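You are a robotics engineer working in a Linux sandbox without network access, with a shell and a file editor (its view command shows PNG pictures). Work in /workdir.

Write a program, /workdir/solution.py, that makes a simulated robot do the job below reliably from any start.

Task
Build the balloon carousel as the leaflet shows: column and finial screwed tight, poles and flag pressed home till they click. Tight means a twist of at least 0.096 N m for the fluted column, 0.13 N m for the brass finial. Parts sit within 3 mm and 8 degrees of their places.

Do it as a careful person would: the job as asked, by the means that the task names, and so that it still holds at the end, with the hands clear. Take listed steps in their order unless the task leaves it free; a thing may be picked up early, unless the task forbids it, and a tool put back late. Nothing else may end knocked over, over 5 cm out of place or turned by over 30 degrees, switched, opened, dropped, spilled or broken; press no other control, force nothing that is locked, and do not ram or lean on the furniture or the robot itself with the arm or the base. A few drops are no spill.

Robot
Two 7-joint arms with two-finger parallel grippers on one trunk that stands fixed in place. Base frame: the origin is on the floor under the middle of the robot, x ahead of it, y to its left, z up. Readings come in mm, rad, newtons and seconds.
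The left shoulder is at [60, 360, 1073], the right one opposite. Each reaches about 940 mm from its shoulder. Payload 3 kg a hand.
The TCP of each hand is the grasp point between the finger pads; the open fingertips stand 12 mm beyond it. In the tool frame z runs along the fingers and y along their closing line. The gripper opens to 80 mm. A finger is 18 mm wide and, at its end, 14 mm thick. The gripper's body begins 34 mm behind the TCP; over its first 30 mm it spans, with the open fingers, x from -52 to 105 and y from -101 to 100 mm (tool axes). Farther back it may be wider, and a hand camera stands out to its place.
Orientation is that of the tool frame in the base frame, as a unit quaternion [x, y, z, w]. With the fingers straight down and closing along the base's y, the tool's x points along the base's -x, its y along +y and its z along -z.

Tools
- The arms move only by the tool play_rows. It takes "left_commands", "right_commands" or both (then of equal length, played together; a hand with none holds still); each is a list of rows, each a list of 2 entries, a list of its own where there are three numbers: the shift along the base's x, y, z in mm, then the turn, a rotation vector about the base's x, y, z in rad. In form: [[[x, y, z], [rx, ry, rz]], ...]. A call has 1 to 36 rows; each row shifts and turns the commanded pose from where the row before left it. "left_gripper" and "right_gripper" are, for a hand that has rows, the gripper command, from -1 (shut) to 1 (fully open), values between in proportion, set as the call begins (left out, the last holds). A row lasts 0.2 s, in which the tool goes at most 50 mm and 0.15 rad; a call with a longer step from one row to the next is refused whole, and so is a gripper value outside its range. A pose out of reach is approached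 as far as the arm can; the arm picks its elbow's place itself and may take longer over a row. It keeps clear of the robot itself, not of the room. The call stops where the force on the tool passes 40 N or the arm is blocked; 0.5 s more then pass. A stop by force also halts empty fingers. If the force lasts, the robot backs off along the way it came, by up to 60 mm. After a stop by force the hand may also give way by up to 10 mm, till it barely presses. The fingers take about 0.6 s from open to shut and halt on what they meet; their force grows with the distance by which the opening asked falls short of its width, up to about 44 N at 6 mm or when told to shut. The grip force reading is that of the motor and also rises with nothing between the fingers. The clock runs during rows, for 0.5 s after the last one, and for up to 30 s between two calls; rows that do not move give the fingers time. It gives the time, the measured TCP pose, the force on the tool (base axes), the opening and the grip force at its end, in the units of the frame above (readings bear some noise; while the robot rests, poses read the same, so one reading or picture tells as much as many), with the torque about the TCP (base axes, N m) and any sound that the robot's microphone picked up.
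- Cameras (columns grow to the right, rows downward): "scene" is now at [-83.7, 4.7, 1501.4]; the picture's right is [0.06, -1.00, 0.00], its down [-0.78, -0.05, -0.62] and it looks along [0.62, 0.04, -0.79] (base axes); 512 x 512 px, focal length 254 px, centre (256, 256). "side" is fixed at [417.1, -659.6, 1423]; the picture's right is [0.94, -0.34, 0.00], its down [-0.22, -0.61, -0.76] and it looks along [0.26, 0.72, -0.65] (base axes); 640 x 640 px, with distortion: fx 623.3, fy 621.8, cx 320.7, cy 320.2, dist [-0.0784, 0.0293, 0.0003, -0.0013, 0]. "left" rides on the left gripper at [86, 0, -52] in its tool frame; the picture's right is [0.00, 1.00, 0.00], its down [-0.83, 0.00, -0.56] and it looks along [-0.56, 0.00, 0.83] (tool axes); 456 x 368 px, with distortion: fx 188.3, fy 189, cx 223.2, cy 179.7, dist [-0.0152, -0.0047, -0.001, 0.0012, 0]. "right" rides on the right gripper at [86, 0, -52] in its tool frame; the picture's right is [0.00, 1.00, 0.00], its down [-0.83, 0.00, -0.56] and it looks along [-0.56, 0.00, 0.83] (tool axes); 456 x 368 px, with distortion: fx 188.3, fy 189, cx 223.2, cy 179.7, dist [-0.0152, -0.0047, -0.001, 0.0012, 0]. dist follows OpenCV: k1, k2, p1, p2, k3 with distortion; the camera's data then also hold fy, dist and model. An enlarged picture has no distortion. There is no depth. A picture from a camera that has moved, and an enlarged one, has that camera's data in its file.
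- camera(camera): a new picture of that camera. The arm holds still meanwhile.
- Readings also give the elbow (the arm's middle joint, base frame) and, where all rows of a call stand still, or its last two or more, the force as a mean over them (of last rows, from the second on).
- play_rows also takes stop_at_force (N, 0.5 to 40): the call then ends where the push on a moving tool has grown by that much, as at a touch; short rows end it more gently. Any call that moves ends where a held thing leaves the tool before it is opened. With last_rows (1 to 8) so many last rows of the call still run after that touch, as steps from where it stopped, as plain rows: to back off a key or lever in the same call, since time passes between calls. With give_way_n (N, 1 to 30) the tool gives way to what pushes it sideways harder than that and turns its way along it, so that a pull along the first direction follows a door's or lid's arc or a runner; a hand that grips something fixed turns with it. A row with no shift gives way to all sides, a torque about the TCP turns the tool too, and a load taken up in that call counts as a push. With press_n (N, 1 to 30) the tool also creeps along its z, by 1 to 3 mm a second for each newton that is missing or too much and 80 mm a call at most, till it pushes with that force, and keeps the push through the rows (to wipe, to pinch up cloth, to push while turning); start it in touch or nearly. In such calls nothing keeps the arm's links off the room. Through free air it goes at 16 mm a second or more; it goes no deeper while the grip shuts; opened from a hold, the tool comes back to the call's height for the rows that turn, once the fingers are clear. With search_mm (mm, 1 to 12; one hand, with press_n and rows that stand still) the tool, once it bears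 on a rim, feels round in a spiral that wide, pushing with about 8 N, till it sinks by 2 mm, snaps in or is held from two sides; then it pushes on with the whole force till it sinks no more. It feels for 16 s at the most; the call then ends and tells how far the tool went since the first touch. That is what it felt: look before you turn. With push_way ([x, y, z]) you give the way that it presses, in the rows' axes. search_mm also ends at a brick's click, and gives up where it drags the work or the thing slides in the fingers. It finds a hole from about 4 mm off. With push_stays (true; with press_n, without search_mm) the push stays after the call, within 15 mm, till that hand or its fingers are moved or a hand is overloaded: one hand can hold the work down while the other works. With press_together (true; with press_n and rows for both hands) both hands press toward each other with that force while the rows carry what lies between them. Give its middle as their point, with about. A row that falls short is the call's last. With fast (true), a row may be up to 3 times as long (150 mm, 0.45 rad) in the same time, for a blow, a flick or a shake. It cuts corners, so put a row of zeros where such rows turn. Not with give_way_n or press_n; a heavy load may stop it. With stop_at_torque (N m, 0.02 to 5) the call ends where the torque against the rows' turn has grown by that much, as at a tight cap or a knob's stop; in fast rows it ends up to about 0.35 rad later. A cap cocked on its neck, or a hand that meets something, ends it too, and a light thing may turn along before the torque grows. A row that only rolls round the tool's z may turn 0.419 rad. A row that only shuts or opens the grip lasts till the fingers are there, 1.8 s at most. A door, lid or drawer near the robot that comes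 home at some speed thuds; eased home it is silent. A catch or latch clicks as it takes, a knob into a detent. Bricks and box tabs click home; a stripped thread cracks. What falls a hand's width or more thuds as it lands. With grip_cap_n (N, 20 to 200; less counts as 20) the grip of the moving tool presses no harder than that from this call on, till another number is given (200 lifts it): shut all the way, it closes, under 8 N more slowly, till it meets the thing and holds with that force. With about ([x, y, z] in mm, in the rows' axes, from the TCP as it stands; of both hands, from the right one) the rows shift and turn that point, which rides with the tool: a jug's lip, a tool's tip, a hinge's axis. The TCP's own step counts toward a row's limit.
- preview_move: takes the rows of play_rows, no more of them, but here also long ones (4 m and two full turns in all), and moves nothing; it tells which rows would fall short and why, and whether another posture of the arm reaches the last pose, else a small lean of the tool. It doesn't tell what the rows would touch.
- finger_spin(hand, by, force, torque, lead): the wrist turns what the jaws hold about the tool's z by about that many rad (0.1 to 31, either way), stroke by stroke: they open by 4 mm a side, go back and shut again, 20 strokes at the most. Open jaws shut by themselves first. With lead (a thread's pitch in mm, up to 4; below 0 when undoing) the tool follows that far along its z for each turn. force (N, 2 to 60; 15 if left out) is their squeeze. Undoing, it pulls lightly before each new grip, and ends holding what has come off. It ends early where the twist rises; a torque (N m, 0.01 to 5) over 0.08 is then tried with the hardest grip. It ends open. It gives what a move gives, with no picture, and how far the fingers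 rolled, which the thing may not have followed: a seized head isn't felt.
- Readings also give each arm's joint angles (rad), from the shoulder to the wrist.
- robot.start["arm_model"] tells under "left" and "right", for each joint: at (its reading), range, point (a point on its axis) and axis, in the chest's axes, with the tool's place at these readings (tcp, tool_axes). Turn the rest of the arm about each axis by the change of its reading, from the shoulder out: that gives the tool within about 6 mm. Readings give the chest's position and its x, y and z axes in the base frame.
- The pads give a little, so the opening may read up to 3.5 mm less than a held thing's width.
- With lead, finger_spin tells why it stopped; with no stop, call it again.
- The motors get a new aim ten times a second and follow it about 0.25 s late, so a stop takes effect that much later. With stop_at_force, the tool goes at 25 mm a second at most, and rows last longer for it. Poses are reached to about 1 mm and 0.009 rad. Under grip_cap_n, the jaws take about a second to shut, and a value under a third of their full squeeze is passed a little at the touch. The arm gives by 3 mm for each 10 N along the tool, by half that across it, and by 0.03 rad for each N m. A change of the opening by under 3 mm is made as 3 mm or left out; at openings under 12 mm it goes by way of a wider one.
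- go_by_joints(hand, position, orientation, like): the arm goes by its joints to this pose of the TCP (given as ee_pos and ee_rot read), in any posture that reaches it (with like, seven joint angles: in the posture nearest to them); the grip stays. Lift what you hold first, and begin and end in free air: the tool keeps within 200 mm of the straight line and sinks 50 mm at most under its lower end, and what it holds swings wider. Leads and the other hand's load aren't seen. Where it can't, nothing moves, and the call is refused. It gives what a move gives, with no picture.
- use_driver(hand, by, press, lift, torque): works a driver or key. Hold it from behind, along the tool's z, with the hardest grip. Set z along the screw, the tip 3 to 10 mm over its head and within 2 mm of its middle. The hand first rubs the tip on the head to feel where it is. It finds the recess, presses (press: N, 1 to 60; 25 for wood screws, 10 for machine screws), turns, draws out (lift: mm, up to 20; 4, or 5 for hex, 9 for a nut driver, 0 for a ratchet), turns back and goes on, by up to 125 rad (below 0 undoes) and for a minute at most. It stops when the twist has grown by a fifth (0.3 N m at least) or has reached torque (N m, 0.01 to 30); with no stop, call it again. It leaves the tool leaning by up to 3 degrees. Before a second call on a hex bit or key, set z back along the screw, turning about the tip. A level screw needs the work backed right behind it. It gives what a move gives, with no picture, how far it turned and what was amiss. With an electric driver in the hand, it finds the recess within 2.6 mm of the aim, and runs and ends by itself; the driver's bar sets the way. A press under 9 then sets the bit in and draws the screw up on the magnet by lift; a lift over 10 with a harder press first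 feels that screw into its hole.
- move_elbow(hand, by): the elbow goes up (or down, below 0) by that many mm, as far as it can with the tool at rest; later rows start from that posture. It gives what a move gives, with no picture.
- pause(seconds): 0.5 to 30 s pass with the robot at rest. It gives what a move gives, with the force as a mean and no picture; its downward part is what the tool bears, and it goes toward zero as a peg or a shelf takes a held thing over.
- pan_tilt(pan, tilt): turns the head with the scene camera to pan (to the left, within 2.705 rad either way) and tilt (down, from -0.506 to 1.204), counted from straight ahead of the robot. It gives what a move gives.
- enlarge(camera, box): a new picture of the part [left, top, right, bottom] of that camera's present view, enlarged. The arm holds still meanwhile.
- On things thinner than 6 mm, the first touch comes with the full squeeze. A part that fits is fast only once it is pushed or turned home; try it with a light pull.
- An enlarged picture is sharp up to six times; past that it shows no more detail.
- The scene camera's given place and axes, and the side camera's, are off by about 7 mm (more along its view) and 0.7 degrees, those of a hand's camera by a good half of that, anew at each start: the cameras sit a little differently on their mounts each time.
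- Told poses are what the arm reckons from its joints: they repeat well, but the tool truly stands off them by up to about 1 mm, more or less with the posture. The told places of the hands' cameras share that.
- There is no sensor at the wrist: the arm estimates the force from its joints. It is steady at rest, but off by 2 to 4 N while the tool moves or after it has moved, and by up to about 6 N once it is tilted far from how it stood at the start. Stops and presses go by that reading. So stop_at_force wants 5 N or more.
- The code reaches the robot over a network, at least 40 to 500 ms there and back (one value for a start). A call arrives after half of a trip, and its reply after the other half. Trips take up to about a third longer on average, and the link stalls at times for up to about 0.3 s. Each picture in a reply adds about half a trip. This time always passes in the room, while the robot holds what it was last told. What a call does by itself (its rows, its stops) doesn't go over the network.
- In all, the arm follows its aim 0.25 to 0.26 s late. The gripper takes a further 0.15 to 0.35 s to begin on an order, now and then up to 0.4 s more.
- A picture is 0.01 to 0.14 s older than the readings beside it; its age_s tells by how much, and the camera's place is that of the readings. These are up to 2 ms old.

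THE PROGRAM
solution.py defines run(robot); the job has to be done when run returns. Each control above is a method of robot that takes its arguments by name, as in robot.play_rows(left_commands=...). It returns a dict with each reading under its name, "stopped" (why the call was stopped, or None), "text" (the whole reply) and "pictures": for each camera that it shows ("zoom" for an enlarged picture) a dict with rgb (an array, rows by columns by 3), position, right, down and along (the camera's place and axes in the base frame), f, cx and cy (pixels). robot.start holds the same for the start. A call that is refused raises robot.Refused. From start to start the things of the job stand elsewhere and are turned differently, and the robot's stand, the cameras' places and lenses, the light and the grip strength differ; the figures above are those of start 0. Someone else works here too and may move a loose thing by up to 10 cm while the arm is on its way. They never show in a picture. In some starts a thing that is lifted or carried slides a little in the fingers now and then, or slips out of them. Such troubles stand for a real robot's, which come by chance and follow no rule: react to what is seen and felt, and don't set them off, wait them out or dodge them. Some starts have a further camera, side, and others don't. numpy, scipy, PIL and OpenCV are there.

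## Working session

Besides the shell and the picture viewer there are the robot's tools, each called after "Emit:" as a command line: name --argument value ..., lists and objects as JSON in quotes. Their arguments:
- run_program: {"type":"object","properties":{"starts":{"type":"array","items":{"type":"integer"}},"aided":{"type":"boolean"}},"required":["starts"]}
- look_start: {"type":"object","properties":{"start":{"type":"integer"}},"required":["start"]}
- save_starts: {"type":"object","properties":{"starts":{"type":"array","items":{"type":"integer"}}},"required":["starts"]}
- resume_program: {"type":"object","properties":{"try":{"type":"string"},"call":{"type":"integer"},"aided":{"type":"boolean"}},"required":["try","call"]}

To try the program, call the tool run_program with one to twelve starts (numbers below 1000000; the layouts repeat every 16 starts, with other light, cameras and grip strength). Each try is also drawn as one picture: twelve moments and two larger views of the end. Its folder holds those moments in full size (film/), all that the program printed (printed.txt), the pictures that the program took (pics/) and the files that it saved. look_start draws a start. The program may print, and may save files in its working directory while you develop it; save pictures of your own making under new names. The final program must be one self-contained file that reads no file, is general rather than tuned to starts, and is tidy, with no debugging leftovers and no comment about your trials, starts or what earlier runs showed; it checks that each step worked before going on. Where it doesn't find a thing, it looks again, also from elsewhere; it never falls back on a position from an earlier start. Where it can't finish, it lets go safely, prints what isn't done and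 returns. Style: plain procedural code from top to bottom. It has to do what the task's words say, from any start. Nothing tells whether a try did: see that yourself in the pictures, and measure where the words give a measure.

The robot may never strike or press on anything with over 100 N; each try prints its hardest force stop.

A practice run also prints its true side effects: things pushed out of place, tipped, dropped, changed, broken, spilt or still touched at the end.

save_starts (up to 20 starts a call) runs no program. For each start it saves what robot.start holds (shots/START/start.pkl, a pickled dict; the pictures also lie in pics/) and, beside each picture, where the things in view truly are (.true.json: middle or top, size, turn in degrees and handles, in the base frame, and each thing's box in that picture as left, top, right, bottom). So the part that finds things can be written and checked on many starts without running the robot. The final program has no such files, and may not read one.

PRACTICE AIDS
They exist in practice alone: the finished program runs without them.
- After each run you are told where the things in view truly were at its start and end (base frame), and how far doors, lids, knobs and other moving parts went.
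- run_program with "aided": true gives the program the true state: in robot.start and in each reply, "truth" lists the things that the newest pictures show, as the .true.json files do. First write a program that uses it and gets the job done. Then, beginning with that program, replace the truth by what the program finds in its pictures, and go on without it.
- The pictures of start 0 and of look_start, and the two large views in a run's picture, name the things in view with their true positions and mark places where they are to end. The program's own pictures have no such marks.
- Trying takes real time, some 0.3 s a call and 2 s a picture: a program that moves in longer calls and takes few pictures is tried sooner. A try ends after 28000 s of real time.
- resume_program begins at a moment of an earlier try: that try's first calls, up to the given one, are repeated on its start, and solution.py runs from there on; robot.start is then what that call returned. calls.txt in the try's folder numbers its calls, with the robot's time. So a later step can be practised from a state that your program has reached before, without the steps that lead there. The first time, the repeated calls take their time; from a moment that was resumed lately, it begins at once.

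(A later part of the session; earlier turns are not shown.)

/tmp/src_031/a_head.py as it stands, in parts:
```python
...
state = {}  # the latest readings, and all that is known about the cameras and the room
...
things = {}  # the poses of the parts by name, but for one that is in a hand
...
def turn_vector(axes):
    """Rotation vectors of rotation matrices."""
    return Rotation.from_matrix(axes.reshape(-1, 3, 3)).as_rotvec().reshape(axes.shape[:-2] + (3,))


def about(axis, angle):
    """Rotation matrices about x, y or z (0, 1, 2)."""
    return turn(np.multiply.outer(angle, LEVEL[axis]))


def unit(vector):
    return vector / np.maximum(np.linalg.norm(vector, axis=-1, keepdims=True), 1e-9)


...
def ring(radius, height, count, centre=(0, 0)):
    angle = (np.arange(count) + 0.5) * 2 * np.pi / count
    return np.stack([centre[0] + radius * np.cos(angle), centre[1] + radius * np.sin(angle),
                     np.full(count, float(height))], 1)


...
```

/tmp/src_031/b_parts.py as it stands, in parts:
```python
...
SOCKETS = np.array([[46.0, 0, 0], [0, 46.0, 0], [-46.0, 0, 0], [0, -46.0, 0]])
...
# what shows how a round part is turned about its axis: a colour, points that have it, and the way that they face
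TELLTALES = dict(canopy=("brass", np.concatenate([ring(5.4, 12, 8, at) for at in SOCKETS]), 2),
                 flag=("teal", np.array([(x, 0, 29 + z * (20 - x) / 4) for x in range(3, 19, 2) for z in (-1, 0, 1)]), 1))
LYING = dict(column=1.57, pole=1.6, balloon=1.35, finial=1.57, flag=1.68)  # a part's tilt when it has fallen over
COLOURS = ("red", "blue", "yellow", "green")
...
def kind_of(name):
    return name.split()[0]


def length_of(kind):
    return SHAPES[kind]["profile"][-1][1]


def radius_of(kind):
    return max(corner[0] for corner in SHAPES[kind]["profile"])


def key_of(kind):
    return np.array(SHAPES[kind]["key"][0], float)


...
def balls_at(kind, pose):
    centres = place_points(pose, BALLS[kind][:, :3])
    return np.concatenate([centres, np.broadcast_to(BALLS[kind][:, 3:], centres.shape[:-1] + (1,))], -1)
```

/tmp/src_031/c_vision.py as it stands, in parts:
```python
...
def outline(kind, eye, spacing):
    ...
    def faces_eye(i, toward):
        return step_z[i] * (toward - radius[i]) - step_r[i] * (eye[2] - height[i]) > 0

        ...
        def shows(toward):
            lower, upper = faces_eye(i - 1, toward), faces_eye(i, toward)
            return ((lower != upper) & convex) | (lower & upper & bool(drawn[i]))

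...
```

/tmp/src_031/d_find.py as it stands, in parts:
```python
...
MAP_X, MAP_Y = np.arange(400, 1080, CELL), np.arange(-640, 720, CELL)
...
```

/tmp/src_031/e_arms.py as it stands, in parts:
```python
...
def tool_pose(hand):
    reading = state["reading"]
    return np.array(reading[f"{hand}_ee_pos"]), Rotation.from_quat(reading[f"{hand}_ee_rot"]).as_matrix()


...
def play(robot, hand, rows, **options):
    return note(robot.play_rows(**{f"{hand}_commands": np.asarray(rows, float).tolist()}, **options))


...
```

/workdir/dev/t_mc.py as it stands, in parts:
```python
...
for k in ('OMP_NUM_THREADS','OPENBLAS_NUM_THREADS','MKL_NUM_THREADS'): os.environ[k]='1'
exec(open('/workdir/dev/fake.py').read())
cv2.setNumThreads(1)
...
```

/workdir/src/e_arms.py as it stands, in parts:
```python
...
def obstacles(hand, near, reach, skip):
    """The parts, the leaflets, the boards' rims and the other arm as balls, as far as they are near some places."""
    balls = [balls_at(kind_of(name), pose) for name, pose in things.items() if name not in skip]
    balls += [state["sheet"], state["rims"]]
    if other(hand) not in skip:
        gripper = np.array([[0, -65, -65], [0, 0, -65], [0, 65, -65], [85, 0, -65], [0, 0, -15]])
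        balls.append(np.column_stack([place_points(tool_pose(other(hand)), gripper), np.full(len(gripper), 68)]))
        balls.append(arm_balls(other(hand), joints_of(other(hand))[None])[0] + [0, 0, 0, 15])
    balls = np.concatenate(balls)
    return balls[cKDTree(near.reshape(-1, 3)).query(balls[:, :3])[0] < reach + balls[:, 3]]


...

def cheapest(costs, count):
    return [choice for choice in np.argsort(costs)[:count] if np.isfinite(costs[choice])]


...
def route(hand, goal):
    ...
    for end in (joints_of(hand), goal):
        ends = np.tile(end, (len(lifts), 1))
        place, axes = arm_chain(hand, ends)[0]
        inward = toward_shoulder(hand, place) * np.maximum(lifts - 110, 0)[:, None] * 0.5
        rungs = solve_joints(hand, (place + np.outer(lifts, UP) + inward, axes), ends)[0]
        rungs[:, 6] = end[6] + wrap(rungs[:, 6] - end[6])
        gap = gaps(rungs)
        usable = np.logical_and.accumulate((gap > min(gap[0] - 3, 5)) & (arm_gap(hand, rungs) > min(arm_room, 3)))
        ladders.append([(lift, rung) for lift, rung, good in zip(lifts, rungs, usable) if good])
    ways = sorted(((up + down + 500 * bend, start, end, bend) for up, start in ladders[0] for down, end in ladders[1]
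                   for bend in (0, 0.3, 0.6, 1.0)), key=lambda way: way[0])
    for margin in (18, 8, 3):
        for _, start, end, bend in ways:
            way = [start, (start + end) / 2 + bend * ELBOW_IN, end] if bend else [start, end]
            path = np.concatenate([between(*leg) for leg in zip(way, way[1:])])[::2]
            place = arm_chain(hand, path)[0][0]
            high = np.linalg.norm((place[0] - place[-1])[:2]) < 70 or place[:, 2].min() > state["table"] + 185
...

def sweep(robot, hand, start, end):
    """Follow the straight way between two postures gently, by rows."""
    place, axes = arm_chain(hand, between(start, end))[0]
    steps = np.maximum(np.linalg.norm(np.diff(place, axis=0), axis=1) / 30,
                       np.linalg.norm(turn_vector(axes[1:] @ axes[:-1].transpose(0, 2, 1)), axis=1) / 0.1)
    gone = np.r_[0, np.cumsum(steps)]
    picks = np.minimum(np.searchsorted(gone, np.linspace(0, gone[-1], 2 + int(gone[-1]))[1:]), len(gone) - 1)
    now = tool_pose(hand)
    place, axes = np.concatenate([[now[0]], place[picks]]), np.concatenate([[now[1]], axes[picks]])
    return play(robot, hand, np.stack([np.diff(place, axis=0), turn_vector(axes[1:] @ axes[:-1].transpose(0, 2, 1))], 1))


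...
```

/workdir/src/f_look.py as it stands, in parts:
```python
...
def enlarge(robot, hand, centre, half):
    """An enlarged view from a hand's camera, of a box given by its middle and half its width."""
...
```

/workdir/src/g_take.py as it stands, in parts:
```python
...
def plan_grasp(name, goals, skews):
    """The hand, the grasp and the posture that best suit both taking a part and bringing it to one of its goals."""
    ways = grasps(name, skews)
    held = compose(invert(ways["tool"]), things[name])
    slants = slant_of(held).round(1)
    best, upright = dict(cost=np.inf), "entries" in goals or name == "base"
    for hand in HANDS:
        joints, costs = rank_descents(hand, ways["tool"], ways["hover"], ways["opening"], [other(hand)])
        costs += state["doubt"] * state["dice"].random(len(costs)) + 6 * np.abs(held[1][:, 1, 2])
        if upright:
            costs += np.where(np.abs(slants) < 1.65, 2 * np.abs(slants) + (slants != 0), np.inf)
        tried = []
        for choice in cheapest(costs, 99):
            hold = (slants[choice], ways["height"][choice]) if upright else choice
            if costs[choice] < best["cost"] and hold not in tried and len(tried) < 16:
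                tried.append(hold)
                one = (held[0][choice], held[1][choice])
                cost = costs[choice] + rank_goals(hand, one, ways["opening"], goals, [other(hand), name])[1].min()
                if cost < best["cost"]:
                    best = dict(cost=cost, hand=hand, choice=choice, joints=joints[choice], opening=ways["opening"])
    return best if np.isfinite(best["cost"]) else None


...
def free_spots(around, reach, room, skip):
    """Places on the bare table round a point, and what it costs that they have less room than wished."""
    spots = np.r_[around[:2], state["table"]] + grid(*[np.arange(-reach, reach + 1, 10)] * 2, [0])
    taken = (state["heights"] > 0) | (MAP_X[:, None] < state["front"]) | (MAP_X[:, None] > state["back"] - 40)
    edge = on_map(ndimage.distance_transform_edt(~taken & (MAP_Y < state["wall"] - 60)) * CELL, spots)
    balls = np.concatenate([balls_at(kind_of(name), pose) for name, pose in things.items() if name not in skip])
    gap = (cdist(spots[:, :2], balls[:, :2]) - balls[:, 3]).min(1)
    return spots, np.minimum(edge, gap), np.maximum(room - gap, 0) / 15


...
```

```bash
cd /workdir; cat src/d_find.py; awk 'length>120{print FILENAME": "FNR": "$0}' src/*.py
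```

```text
# ---------------------------------------------------------------- the room

SMALL_BOARD, LARGE_BOARD, HOLE_FLOOR = 14.0, 18.0, 7.0  # heights over the table
CELL = 4.0
MAP_X, MAP_Y = np.arange(400, 1080, CELL), np.arange(-640, 720, CELL)


def on_map(layer, points):
    return lookup(layer, (points[..., 1::-1] - [MAP_Y[0], MAP_X[0]]) / CELL)


def ground(points):
    """The height of the table, or of a board on it, under points."""
    return state["table"] + on_map(state["boards"], points)


def share_seen(views, colour, points, blur=0.0):
    """Of the views that show each point, the share in which it has a colour; and how many do show it."""
    hits, seen = np.zeros(points.shape[:-1]), np.zeros(points.shape[:-1])
    for view in views:
        pixels, depth = project(view, points)
        inside = in_frame(view, pixels)
        inside[inside] = depth[inside] < lookup(view["sight"], pixels[inside])
        if inside.any():
            size = max(0.3, blur * view["f"] / float(np.median(depth[inside])))
            mask = cv2.GaussianBlur(colour_mask(view, colour).astype(np.float32), (0, 0), size)
            hits += lookup(mask, pixels) * inside
            seen += inside
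    return hits / (seen + 0.3), seen


def mark_sight(views, sought=None, skip=()):
    """Note how far each pixel sees before the fingers or a known part cut it off; one of the sought colour blinds it."""
    for view in views:
        bodies = [(place_points(view["tool"], grid(*zip(low, high))), False)
                  for low, high in hand_boxes(view["opening"])[:4] + [[-2], [2]]]
        for name in sorted(things.keys() - {sought, *skip}):
            rims = [ring(radius, height, 10) for radius, height, _ in SHAPES[kind_of(name)]["profile"]]
            bodies.append((place_points(things[name], np.concatenate(rims)),
                           sought and marks_of(name)[0][0] == marks_of(sought)[0][0]))
        shadows = [(*project(view, points), alike) for points, alike in bodies]
        shadows = [(0 if alike else int(depth.max()), pixels) for pixels, depth, alike in shadows if depth.min() > 20]
        view["sight"] = np.full(view["rgb"].shape[:2], 9999, np.int16)
        for depth, pixels in sorted(shadows, key=lambda shadow: -shadow[0]):
            cv2.fillConvexPoly(view["sight"], cv2.convexHull(np.rint(pixels).astype(np.int32)), depth)


def table_cells(views):
    """The cells of the map, how bare the table is at each and how many views show it."""
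    mark_sight(views)
    cells = grid(MAP_X, MAP_Y, [state["table"]]).reshape(len(MAP_X), len(MAP_Y), 3)
    return cells, *share_seen(views, "table", cells)


def map_room(views):
    """Find the table's front edge, the wall at its left end and the leaflets that stand at its back."""
    cells, bare, _ = table_cells(views)
    labels = ndimage.label(ndimage.uniform_filter(bare, 5) > 0.35)[0]
    top = labels == 1 + np.bincount(labels.ravel())[1:].argmax()
    front = MAP_X[int(np.median(top.argmax(0)[top.any(0)]))]
    end = max(MAP_Y[-1 - int(np.median(top[:, ::-1].argmax(1)[top.any(1)]))], arms["left"]["point"][0, 1] + 66)
    back, sheet = np.full(len(MAP_Y), MAP_X[-1]), [np.zeros((0, 3))]
    covered = (bare < 0.2) & (cells[..., 0] > front + 320) & (cells[..., 1] < end)
    labels, count = ndimage.label(ndimage.binary_opening(covered, np.ones((8, 8))))
    for label in range(1, count + 1):
        blob = labels == label
        deep = blob.sum(0) > 15
        if deep.sum() > 25:
            slope, level = siegelslopes(MAP_X[blob.argmax(0)[deep]], MAP_Y[deep])
            line = level + slope * MAP_Y - CELL
            under = ndimage.binary_dilation(deep & (MAP_X[blob.argmax(0)] < line + 40), iterations=2)
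            back[under] = line[under]
            feet = np.column_stack([line + 9, MAP_Y, np.full(len(line), state["table"])])[under][::3]
            sheet.append((feet[:, None] + np.outer(np.arange(0, 320, 13), [0.5, 0, 0.87])).reshape(-1, 3))
    sheet = np.concatenate(sheet)
    state.update(front=front, wall=end + 4, back=back, sheet=np.column_stack([sheet, np.full(len(sheet), 9.0)]))


def board_corners(views, cells, height):
    """The corners of a board that covers some cells: it shows wood both at its foot and at its top."""
    low, high = cells.min(0) - 10, cells.max(0) + 10
    rows, columns = np.arange(low[0], high[0]), np.arange(low[1], high[1])
    fine = grid(rows, columns, [state["table"]]).reshape(len(rows), len(columns), 3)
    wood = np.minimum(*(share_seen(views, "wood", fine + level * UP)[0] for level in (1, height - 2)))
    solid = ndimage.binary_opening(wood > 0.5, np.ones((9, 9)))
    return cv2.boxPoints(cv2.minAreaRect((fine[solid] if solid.any() else cells)[:, :2].astype(np.float32)))


def map_table(views):
    """Find the boards, and what else lies on the table besides the known parts."""
    cells, bare, seen = table_cells(views)
    within = (cells[..., 0] > state["front"]) & (cells[..., 0] < state["back"]) & (cells[..., 1] < state["wall"] - 8)
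    wood = (share_seen(views, "wood", cells + SMALL_BOARD * UP)[0] > 0.35) & within
    wood = ndimage.binary_opening(ndimage.binary_closing(wood, np.ones((5, 5))), np.ones((5, 5)))
    labels, count = ndimage.label(wood)
    boards, rims = np.zeros(wood.shape), [np.zeros((0, 4))]
    for patch in (cells[labels == label] for label in range(1, count + 1)):
        height = LARGE_BOARD if len(patch) * CELL ** 2 > 16000 else SMALL_BOARD
        corners, inside = board_corners(views, patch, height), np.ones(wood.shape, bool)
        for start, end in zip(corners, np.roll(corners, -1, 0)):
            inward = unit(corners.mean(0) - (start + end) / 2)
            inside &= (cells[..., :2] - start) @ inward > 1
            edge = np.linspace(start, end, 3 + int(np.linalg.norm(end - start) / 3))[1:-1] + 1.5 * inward
            rims.append(np.column_stack([edge, np.tile([state["table"] + height - 2, 2.5], (len(edge), 1))]))
        boards[inside] = height
    low = within & (bare < 0.1) & (seen > 0) & ~ndimage.binary_dilation(boards > 0, iterations=7)
    for name, pose in things.items():
        low &= cKDTree(balls_at(kind_of(name), pose)[:, :2]).query(cells[..., :2])[0] > 35
    low = ndimage.binary_dilation(ndimage.binary_opening(low, np.ones((3, 3))), iterations=2)
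    state.update(boards=boards, around_boards=ndimage.maximum_filter(boards, 7), rims=np.concatenate(rims),
                 heights=np.maximum(boards, 55.0 * low))


# ---------------------------------------------------------------- finding parts

def colour_score(views, name, pose, blur=1.0):
    """How well the pictures show a part's colours at a pose, or at many; 1 is enough."""
    marks = marks_of(name)
    score = 1.0
    for colour, points, enough in marks:
        share = share_seen(views, colour, place_points(pose, points), blur)[0]
        score = score * (share.mean(-1) / enough) ** (1 / len(marks))
    return score


def inside_others(points, skip):
    """Which points lie within a known part or behind a leaflet."""
    inside = points[..., 0] > np.interp(points[..., 1], MAP_Y, state["back"]) + 0.4 * (points[..., 2] - state["table"] - 20)
    for name, (place, axes) in things.items():
        if name not in skip:
            local = (points - place) @ axes
            margin = 0 if kind_of(name) in ("base", "canopy") else 3
            inside |= np.hypot(local[..., 0], local[..., 1]) < margin + radius_at(kind_of(name), local[..., 2])
    return inside


def drop_of(name, pose):
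    """How far a part at a pose, or at many, is above the nearest thing that it could rest on."""
    kind = kind_of(name)
    above = lowest(kind, pose) - state["table"]
    core = place_points(pose, on_axis(0, length_of(kind), 3))
    middle = core[..., 1, :]
    levels = [on_map(state["boards"], core).min(-1), on_map(state["around_boards"], core[..., :2, :]).max(-1)]
    if kind == "pole":
        levels = [np.where(tilt(pose[1]) < 0.3, HOLE_FLOOR, level) for level in levels]
    for other in things.keys() & {"base", "canopy"} - {name}:
        over = np.linalg.norm((middle - things[other][0])[..., :2], axis=-1) < radius_of(other)
        levels.append(np.where(over, things[other][0][2] + key_of(other)[2] - state["table"], levels[0]))
    drops = above[..., None] - np.stack(levels, -1)
    return np.take_along_axis(drops, np.abs(drops).argmin(-1)[..., None], -1)[..., 0] * (state["table"] > 0)


def attitudes(kind, count, dice):
    """Ways in which a part may stand, lie or lean, drawn at random."""
    if kind == "base":
        lean = np.zeros(count)
    elif kind == "canopy":
        lean = dice.uniform(0, 0.6, count) * (dice.random(count) < 0.3)
    else:
        way = dice.random(count)
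        lying = dice.normal(LYING[kind], 0.08, count)
        lean = np.where(way < 0.15, 0, np.where(way < 0.75, lying, dice.uniform(0, 2, count)))
    spin = dice.uniform(0, 2 * np.pi, count)
    if kind == "flag":
        spin = np.where(lean > 1.3, dice.choice([-1.57, 1.57], count) + dice.normal(0, 0.35, count), spin)
    return about(2, dice.uniform(0, 2 * np.pi, count)) @ about(1, lean) @ about(2, spin)


def guesses(views, name, spots):
    """Likely poses of a part by its colours, the best first; its key patch is sought among the given spots."""
    kind = kind_of(name)
    key, size = key_of(kind), SHAPES[kind]["key"][1]
    colour, _, enough = marks_of(name)[0]
    spots = spots[share_seen(views, colour, spots, 0.5 * size)[0] > 0.5 * enough]
    spots = spots[~inside_others(spots, [name])]
    if not len(spots):
        return []
    dice = np.random.default_rng(len(spots))
    count = 40000 if kind in ("pole", "column", "flag") else 8000
    keys, axes = spots[dice.integers(len(spots), size=count)], attitudes(kind, count, dice)
    long = length_of(kind) > 100
    for jitter in (4, 3, 2, 1.5, 1, 0):
        pose = (keys - axes @ key, axes)
        core = place_points(pose, on_axis(0.1 * length_of(kind), 0.9 * length_of(kind), 5))
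        score = (1 - inside_others(core, [name]).mean(-1)) / (1 + (drop_of(name, pose) / (7 + 2 * jitter)) ** 4)
        score *= np.where(tilt(axes) < 0.15, 1, 0.9)
        score[score > 0.3] *= colour_score(views, name, (pose[0][score > 0.3], axes[score > 0.3]), 0.8 + 0.4 * jitter)
        best = []
        while len(best) < 12 and score.max() > 0.3:
            best.append(score.argmax())
            same = np.linalg.norm(keys - keys[best[-1]], axis=1) < max(14, size)
            if long or kind == "flag":
                same = np.linalg.norm(np.cross(keys - keys[best[-1]], axes[best[-1], :, 2]), axis=1) < 14
                same &= axes[:, :, 2] @ axes[best[-1], :, 2] > 0.9
            score[same] = -np.abs(score[same])
        if not jitter or not best:
            return [(pose[0][i], axes[i]) for i in best if -score[i] > 0.5]
        best = np.repeat(best, 250)
        shake = dice.normal(size=(len(best), 7)) * dice.random((len(best), 1)) * jitter
        shake[::250] = 0
        keys = keys[best] + shake[:, :3] + axes[best, :, 2] * shake[:, 6:] * (3 if long else 0)
        swing = {"base": [0, 0, 0.08], "canopy": [0.015, 0.015, 0.08], "flag": [0.08] * 3}.get(kind, [0.015] * 3)
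        axes = turn(shake[:, 3:6] * swing) @ axes[best]


def views_of(views, place):
    return [view for view in views if in_frame(view, project(view, place)[0], 12)]


def settle_pose(views, name, guess):
    """The best fitting pose near a guess, with the share of its edges that the pictures bear out."""
    kind, skip = kind_of(name), [name]
    middle = guess[0] + guess[1] @ key_of(kind)
    views = views_of(views, middle)

    def slid(axes):
        pose = (middle - axes @ key_of(kind), axes)
        return slide(views, kind, raised(pose, -drop_of(name, pose)), skip, LEVEL[:2], 8)

    found = []
    if tilt(guess[1]) < 0.25 or kind in ("balloon", "finial"):
        pose, depth = slid(about(2, heading(guess[1])))[0], 1.0
        if not state["table"]:
            pose, depth = slide(views, kind, pose, skip, LEVEL[::2], 10)[0], 4.0
        found.append(fit(views, kind, pose, skip, [4, 4, depth, 0.003, 0.003, 0.15]))
        if found[0][1] > 0.55 or kind == "base":
            return found[0]
    tries = about(2, np.array([0, -0.12, 0.12, -0.25, 0.25] if kind == "flag" else [0])) @ guess[1]
    if kind in ("balloon", "finial"):
        tries = [*about(2, np.arange(12) * np.pi / 6) @ about(1, LYING[kind]),
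                 *about(2, np.arange(8) * np.pi / 4) @ about(1, 0.75)]
    for pose, _ in sorted(map(slid, tries), key=surety)[-3:]:
        pose, support = fit(views, kind, pose, skip, [4, 4, 2, 0.2, 0.2, 0.2], reaches=(3, 2.5, 2, 1.5, 1, 0.6, 0.4))
        found.append((pose, support * 0.8))
        pose = slide(views, kind, raised(pose, -drop_of(name, pose)), skip, LEVEL[:2], 5)[0]
        pose, support = fit(views, kind, pose, skip, [4, 4, 0.4, 0.03, 0.03, 0.1], pivot=0.35 * length_of(kind))
        found.append((pose, support * 0.92))
    return max(found, key=surety)


def search(views, name, spots):
    """The pose at which the pictures best show a part, and how sure that is."""
    mark_sight(views, name)
    best = (None, 0.0)
    for guess in guesses(views, name, spots)[:8]:
        pose, support = settle_pose(views, name, guess)
        sure = support * min(1.0, float(colour_score(views, name, pose)))
        best = (pose, sure) if sure > best[1] else best
        if sure > 0.5:
            break
    return best


def spots_for(name):
    """Places where a part's key patch may be: over the table, and over the carousel."""
    spots = grid(np.arange(state["front"], 1000, 4), np.arange(-600, state["wall"], 4),
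                 state["table"] + np.arange(4, 150 if name == "column" else 64, 6))
    return np.concatenate([spots, things["base"][0] + grid(*[np.arange(-68, 69, 4)] * 2, np.arange(64, 200, 6))])


def set_base(pose):
    """Note the base's pose; the parts on it go along."""
    things["base"] = pose
    things.update({name: compose(pose, seat) for name, seat in seats.items()})


def top_piece():
    """The widest part that shows from above, the base or the canopy on it, and its seat."""
    return ("canopy", seats["canopy"]) if "canopy" in seats else ("base", (np.zeros(3), LEVEL))


def base_turn(views, most):
    """By what angle, up to some, the base has to be turned for the pictures to show the carousel's colours."""
    angles = np.arange(-most, most, 0.02)
    bases = (np.tile(things["base"][0], (len(angles), 1)), about(2, angles) @ things["base"][1])
    mark_sight(views, skip=seats.keys() & {*POLES, *BALLOONS})
    score = -0.1 * np.abs(angles)
    for name, seat in [("base", (np.zeros(3), LEVEL)), *seats.items()]:
        for colour, points, _ in marks_of(name):
            score += share_seen(views, colour, place_points(compose(bases, seat), points), 1.0)[0].mean(-1)
    return angles[score.argmax()]


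def fit_carousel(views, place, most):
    """The base's pose near a place, turned from its last by up to some angle, and how well the pictures bear it out."""
    (name, seat), last = top_piece(), things["base"]
    riders = [(pole, seats[pole]) for pole in POLES if pole in seats and name == "base"]
    set_base((place, last[1]))
    swing, fits = base_turn(views, most), []
    for angle in [0, swing] if abs(swing) > 0.03 else [0]:
        set_base((place, about(2, angle) @ last[1]))
        pose, sure = fit(views, name, things[name], [name], [3, 3, 0.5, 0.002, 0.002, 0.1], riders=riders)
        found, axes = compose(pose, invert(seat))
        fits.append(((found, about(2, heading(axes))), sure))
    set_base(last)
    return max(fits, key=surety)


def hidden(eyes, points, skip):
    """For many places of a camera, whether a known part stands between it and a point."""
    balls = np.concatenate([np.zeros((0, 4))] + [balls_at(kind_of(name), things[name]) for name in things.keys() - skip])
    rays = unit(eyes - points)[:, None]
    offsets = balls[:, :3] - np.broadcast_to(points, eyes.shape)[:, None]
    along = (offsets * rays).sum(-1)
    return ((along > 12) & ((offsets ** 2).sum(-1) - along ** 2 < (balls[:, 3] + 3) ** 2)).any(1)


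def calibrate(views, hand):
    """Find how a hand's camera sits on its mount from its views of the base; returns the base as that arm has it."""
    views = views_of([view for view in views if view["hand"] == hand], things["base"][0] + BASE_TOP * UP)
    base = things["base"]
    for reach in (16, 6, 3):
        matches = []
        for view in views:
            pose = max((slide([view], "base", raised(base, height), ["base"], LEVEL[:2], reach)
                        for height in np.linspace(-reach, reach, 7)), key=surety)[0]
            pose, support = fit([view], "base", pose, ["base"], [5, 5, 5, 0.02, 0.02, 0.05], reaches=(3, 2, 1, 0.6))
            if support > 0.3:
                match = match_edges(view, "base", pose, ["base"], 0.6)
                weight = match["sure"] * np.exp(-(match["miss"] / (2.5 * match["grain"])) ** 2) / match["grain"]
                matches.append(dict(match, points=(match["points"] - pose[0]) @ pose[1],
                                    weight=weight * np.sqrt(8 / max(len(weight), 200)) / match["scale"]))

        def misses(values):
            parts = [values[4:] / [2.5, 2.5, 6, 0.007, 0.007, 0.007], (values[:4] - start[:4]) / [20, 20, 20, 0.2]]
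            for match in matches:
                points = place_points((values[:3], about(2, values[3])), match["points"])
                pixels = project(match["view"], points, values[4:])[0]
                parts.append(((pixels * match["normals"]).sum(1) - match["aim"]) * match["weight"])
            return np.concatenate(parts)

        start = np.r_[base[0], heading(base[1]), state["offset"][hand]]
        best = least_squares(misses, start, x_scale=[1, 1, 1, 0.01, 1, 1, 1, 0.004, 0.004, 0.004]).x
        base, state["offset"][hand] = (best[:3], about(2, best[3])), best[4:]
    if len(matches) < len(views) - 1:
        raise Setback("the base did not stay where it was")
    return base
src/b_parts.py: 64:                  flag=("teal", np.array([(x, 0, 29 + z * (20 - x) / 4) for x in range(3, 19, 2) for z in (-1, 0, 1)]), 1))
src/d_find.py: 35:     """Note how far each pixel sees before the fingers or a known part cut it off; one of the sought colour blinds it."""
src/d_find.py: 130:     inside = points[..., 0] > np.interp(points[..., 1], MAP_Y, state["back"]) + 0.4 * (points[..., 2] - state["table"] - 20)
src/d_find.py: 303:     balls = np.concatenate([np.zeros((0, 4))] + [balls_at(kind_of(name), things[name]) for name in things.keys() - skip])
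src/e_arms.py: 53:         step = (slopes @ np.linalg.solve(slopes.transpose(0, 2, 1) @ slopes + 1e-3 * np.eye(6), miss[..., None]))[..., 0]
src/e_arms.py: 280:     return play(robot, hand, np.stack([np.diff(place, axis=0), turn_vector(axes[1:] @ axes[:-1].transpose(0, 2, 1))], 1))
src/f_look.py: 56:                 views += [enlarge(robot, hand, (middle + column, row), 70) for row in (110, 205) for column in (-66, 66)]
src/g_take.py: 48:     """For many poses of the tool, what it costs that its camera has a poor view of the carousel and of a point on it."""
src/g_take.py: 284:     costs += np.linalg.norm(spots - wish, axis=1) / 80 + np.maximum(20 + max(length_of(kind) / 2, radius_of(kind)) - gap, 0)
src/i_finish.py: 18:         costs += np.linalg.norm(tool_pose(hand)[0] - places[0]) / 200 + state["doubt"] * state["dice"].random(len(costs))
```

```bash
cd /workdir; python3 - <<'EOF'
import sys
sys.path.insert(0,'/workdir/dev'); from ed import Ed
with Ed('src/b_parts.py') as e:
    e.rep("""TELLTALES = dict(canopy=("brass", np.concatenate([ring(5.4, 12, 8, at) for at in SOCKETS]), 2),
                 flag=("teal", np.array([(x, 0, 29 + z * (20 - x) / 4) for x in range(3, 19, 2) for z in (-1, 0, 1)]), 1))""",
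"""TELLTALES = dict(
    canopy=("brass", np.concatenate([ring(5.4, 12, 8, at) for at in SOCKETS]), 2),
    flag=("teal", np.array([(x, 0, 29 + z * (20 - x) / 4) for x in range(3, 19, 2) for z in (-1, 0, 1)]), 1))""")
with Ed('src/c_vision.py') as e:
    e.rep("""            lower, upper = faces_eye(i - 1, toward), faces_eye(i, toward)
            return ((lower != upper) & convex) | (lower & upper & bool(drawn[i]))""","""            below, above = faces_eye(i - 1, toward), faces_eye(i, toward)
            return ((below != above) & convex) | (below & above & bool(drawn[i]))""")
with Ed('src/d_find.py') as e:
    e.rep("Note how far each pixel sees before the fingers or a known part cut it off; one of the sought colour blinds it.","Note how far each pixel sees before the fingers or a known part cut it off; one like the sought blinds it.")
    e.rep("""    inside = points[..., 0] > np.interp(points[..., 1], MAP_Y, state["back"]) + 0.4 * (points[..., 2] - state["table"] - 20)
""","""    x, y, z = np.moveaxis(points, -1, 0)
    inside = x > np.interp(y, MAP_Y, state["back"]) + 0.4 * (z - state["table"] - 20)
""")
    e.rep("""    balls = np.concatenate([np.zeros((0, 4))] + [balls_at(kind_of(name), things[name]) for name in things.keys() - skip])
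    rays = unit(eyes - points)[:, None]""","""    balls, rays = known_balls(skip), unit(eyes - points)[:, None]""")
    e.rep("""def hidden(eyes, points, skip):""",'''def known_balls(skip):
    """All known parts but some, as balls."""
    balls = [balls_at(kind_of(name), pose) for name, pose in things.items() if name not in skip]
    return np.concatenate([np.zeros((0, 4)), *balls])


def hidden(eyes, points, skip):''')
    e.rep("""    for other in things.keys() & {"base", "canopy"} - {name}:
        over = np.linalg.norm((middle - things[other][0])[..., :2], axis=-1) < radius_of(other)
        levels.append(np.where(over, things[other][0][2] + key_of(other)[2] - state["table"], levels[0]))""",
"""    for wide in things.keys() & {"base", "canopy"} - {name}:
        over = np.linalg.norm((middle - things[wide][0])[..., :2], axis=-1) < radius_of(wide)
        levels.append(np.where(over, things[wide][0][2] + key_of(wide)[2] - state["table"], levels[0]))""")
    e.rep("""    spin = dice.uniform(0, 2 * np.pi, count)
    if kind == "flag":
        spin = np.where(lean > 1.3, dice.choice([-1.57, 1.57], count) + dice.normal(0, 0.35, count), spin)
    return about(2, dice.uniform(0, 2 * np.pi, count)) @ about(1, lean) @ about(2, spin)""",
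"""    roll = dice.uniform(0, 2 * np.pi, count)
    if kind == "flag":
        roll = np.where(lean > 1.3, dice.choice([-1.57, 1.57], count) + dice.normal(0, 0.35, count), roll)
    return about(2, dice.uniform(0, 2 * np.pi, count)) @ about(1, lean) @ about(2, roll)""")
with Ed('src/e_arms.py') as e:
    e.rep("""        step = (slopes @ np.linalg.solve(slopes.transpose(0, 2, 1) @ slopes + 1e-3 * np.eye(6), miss[..., None]))[..., 0]
""","""        damped = slopes.transpose(0, 2, 1) @ slopes + 1e-3 * np.eye(6)
        step = (slopes @ np.linalg.solve(damped, miss[..., None]))[..., 0]
""")
    e.rep("""    balls = [balls_at(kind_of(name), pose) for name, pose in things.items() if name not in skip]
    balls += [state["sheet"], state["rims"]]
""","""    balls = [known_balls(skip), state["sheet"], state["rims"]]
""")
    e.rep("""    return play(robot, hand, np.stack([np.diff(place, axis=0), turn_vector(axes[1:] @ axes[:-1].transpose(0, 2, 1))], 1))""",
"""    return play(robot, hand, rows_through(place, axes))""")
    e.rep("""    steps = np.maximum(np.linalg.norm(np.diff(place, axis=0), axis=1) / 30,
                       np.linalg.norm(turn_vector(axes[1:] @ axes[:-1].transpose(0, 2, 1)), axis=1) / 0.1)
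""","""    steps = (np.linalg.norm(rows_through(place, axes), axis=2) / [30, 0.1]).max(1)
""")
    e.rep("""def sweep(robot, hand, start, end):""",'''def rows_through(places, axes):
    """The rows that lead from each of many poses to the next."""
    return np.stack([np.diff(places, axis=0), turn_vector(axes[1:] @ axes[:-1].transpose(0, 2, 1))], 1)


def sweep(robot, hand, start, end):''')
    e.rep("ladders.append([(lift, rung) for lift, rung, good in zip(lifts, rungs, usable) if good])","ladders.append(list(zip(lifts[usable], rungs[usable])))")
with Ed('src/f_look.py') as e:
    e.rep("""                views += [enlarge(robot, hand, (middle + column, row), 70) for row in (110, 205) for column in (-66, 66)]
""","""                views += [enlarge(robot, hand, (middle + off, row), 70) for row in (110, 205) for off in (-66, 66)]
""")
with Ed('src/g_take.py') as e:
    e.rep("For many poses of the tool, what it costs that its camera has a poor view of the carousel and of a point on it.","For many poses of the tool, the cost of a poor view of the carousel and of a point on it.")
    e.rep("""    costs += np.linalg.norm(spots - wish, axis=1) / 80 + np.maximum(20 + max(length_of(kind) / 2, radius_of(kind)) - gap, 0)
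""","""    need = 20 + max(length_of(kind) / 2, radius_of(kind))
    costs += np.linalg.norm(spots - wish, axis=1) / 80 + np.maximum(need - gap, 0)
""")
    e.rep("""    balls = np.concatenate([balls_at(kind_of(name), pose) for name, pose in things.items() if name not in skip])
    gap = (cdist""","""    balls = known_balls(skip)
    gap = (cdist""")
with Ed('src/i_finish.py') as e:
    e.rep("""        costs += np.linalg.norm(tool_pose(hand)[0] - places[0]) / 200 + state["doubt"] * state["dice"].random(len(costs))
""","""        costs += np.linalg.norm(tool_pose(hand)[0] - places[0]) / 200 + whim(costs)
""")
with Ed('src/g_take.py') as e:
    e.rep("""costs += state["doubt"] * state["dice"].random(len(costs)) + 6 * np.abs""","""costs += whim(costs) + 6 * np.abs""")
    e.rep("""    costs += state["doubt"] * state["dice"].random(len(costs))
""","""    costs += whim(costs)
""")
with Ed('src/e_arms.py') as e:
    e.rep("""def cheapest(costs, count):""",'''def whim(costs):
    """Chance costs that grow with each setback, so that a choice that failed is not made again and again."""
    return state["doubt"] * state["dice"].random(len(costs))


def cheapest(costs, count):''')
EOF
awk 'length>120{print FILENAME": "FNR": "$0}' src/*.py; python3 dev/build.py; timeout 300 python3 dev/t_mc.py 1 5 | cut -c1-200;  python3 dev/build.py dev/x_trace.py
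```

```text
2224 lines
ok 2 027_start62 [] [660.  58.] [660.  58.] 21 | 
ok 1 027_start61 [] [711.  89.] [601.  89.] 23 | 
ok 4 027_start64 [] [713. -12.] [713. -12.] 23 | 
ok 3 027_start63 [] [737.  60.] [597. -10.] 31 | shift_aside flag [808. 405.] z-31 t102 False ; push_out flag [808. 405.] z-31 t102 True ; shift_aside flag [834. 397.] z-31 t102 True
2309 lines
```

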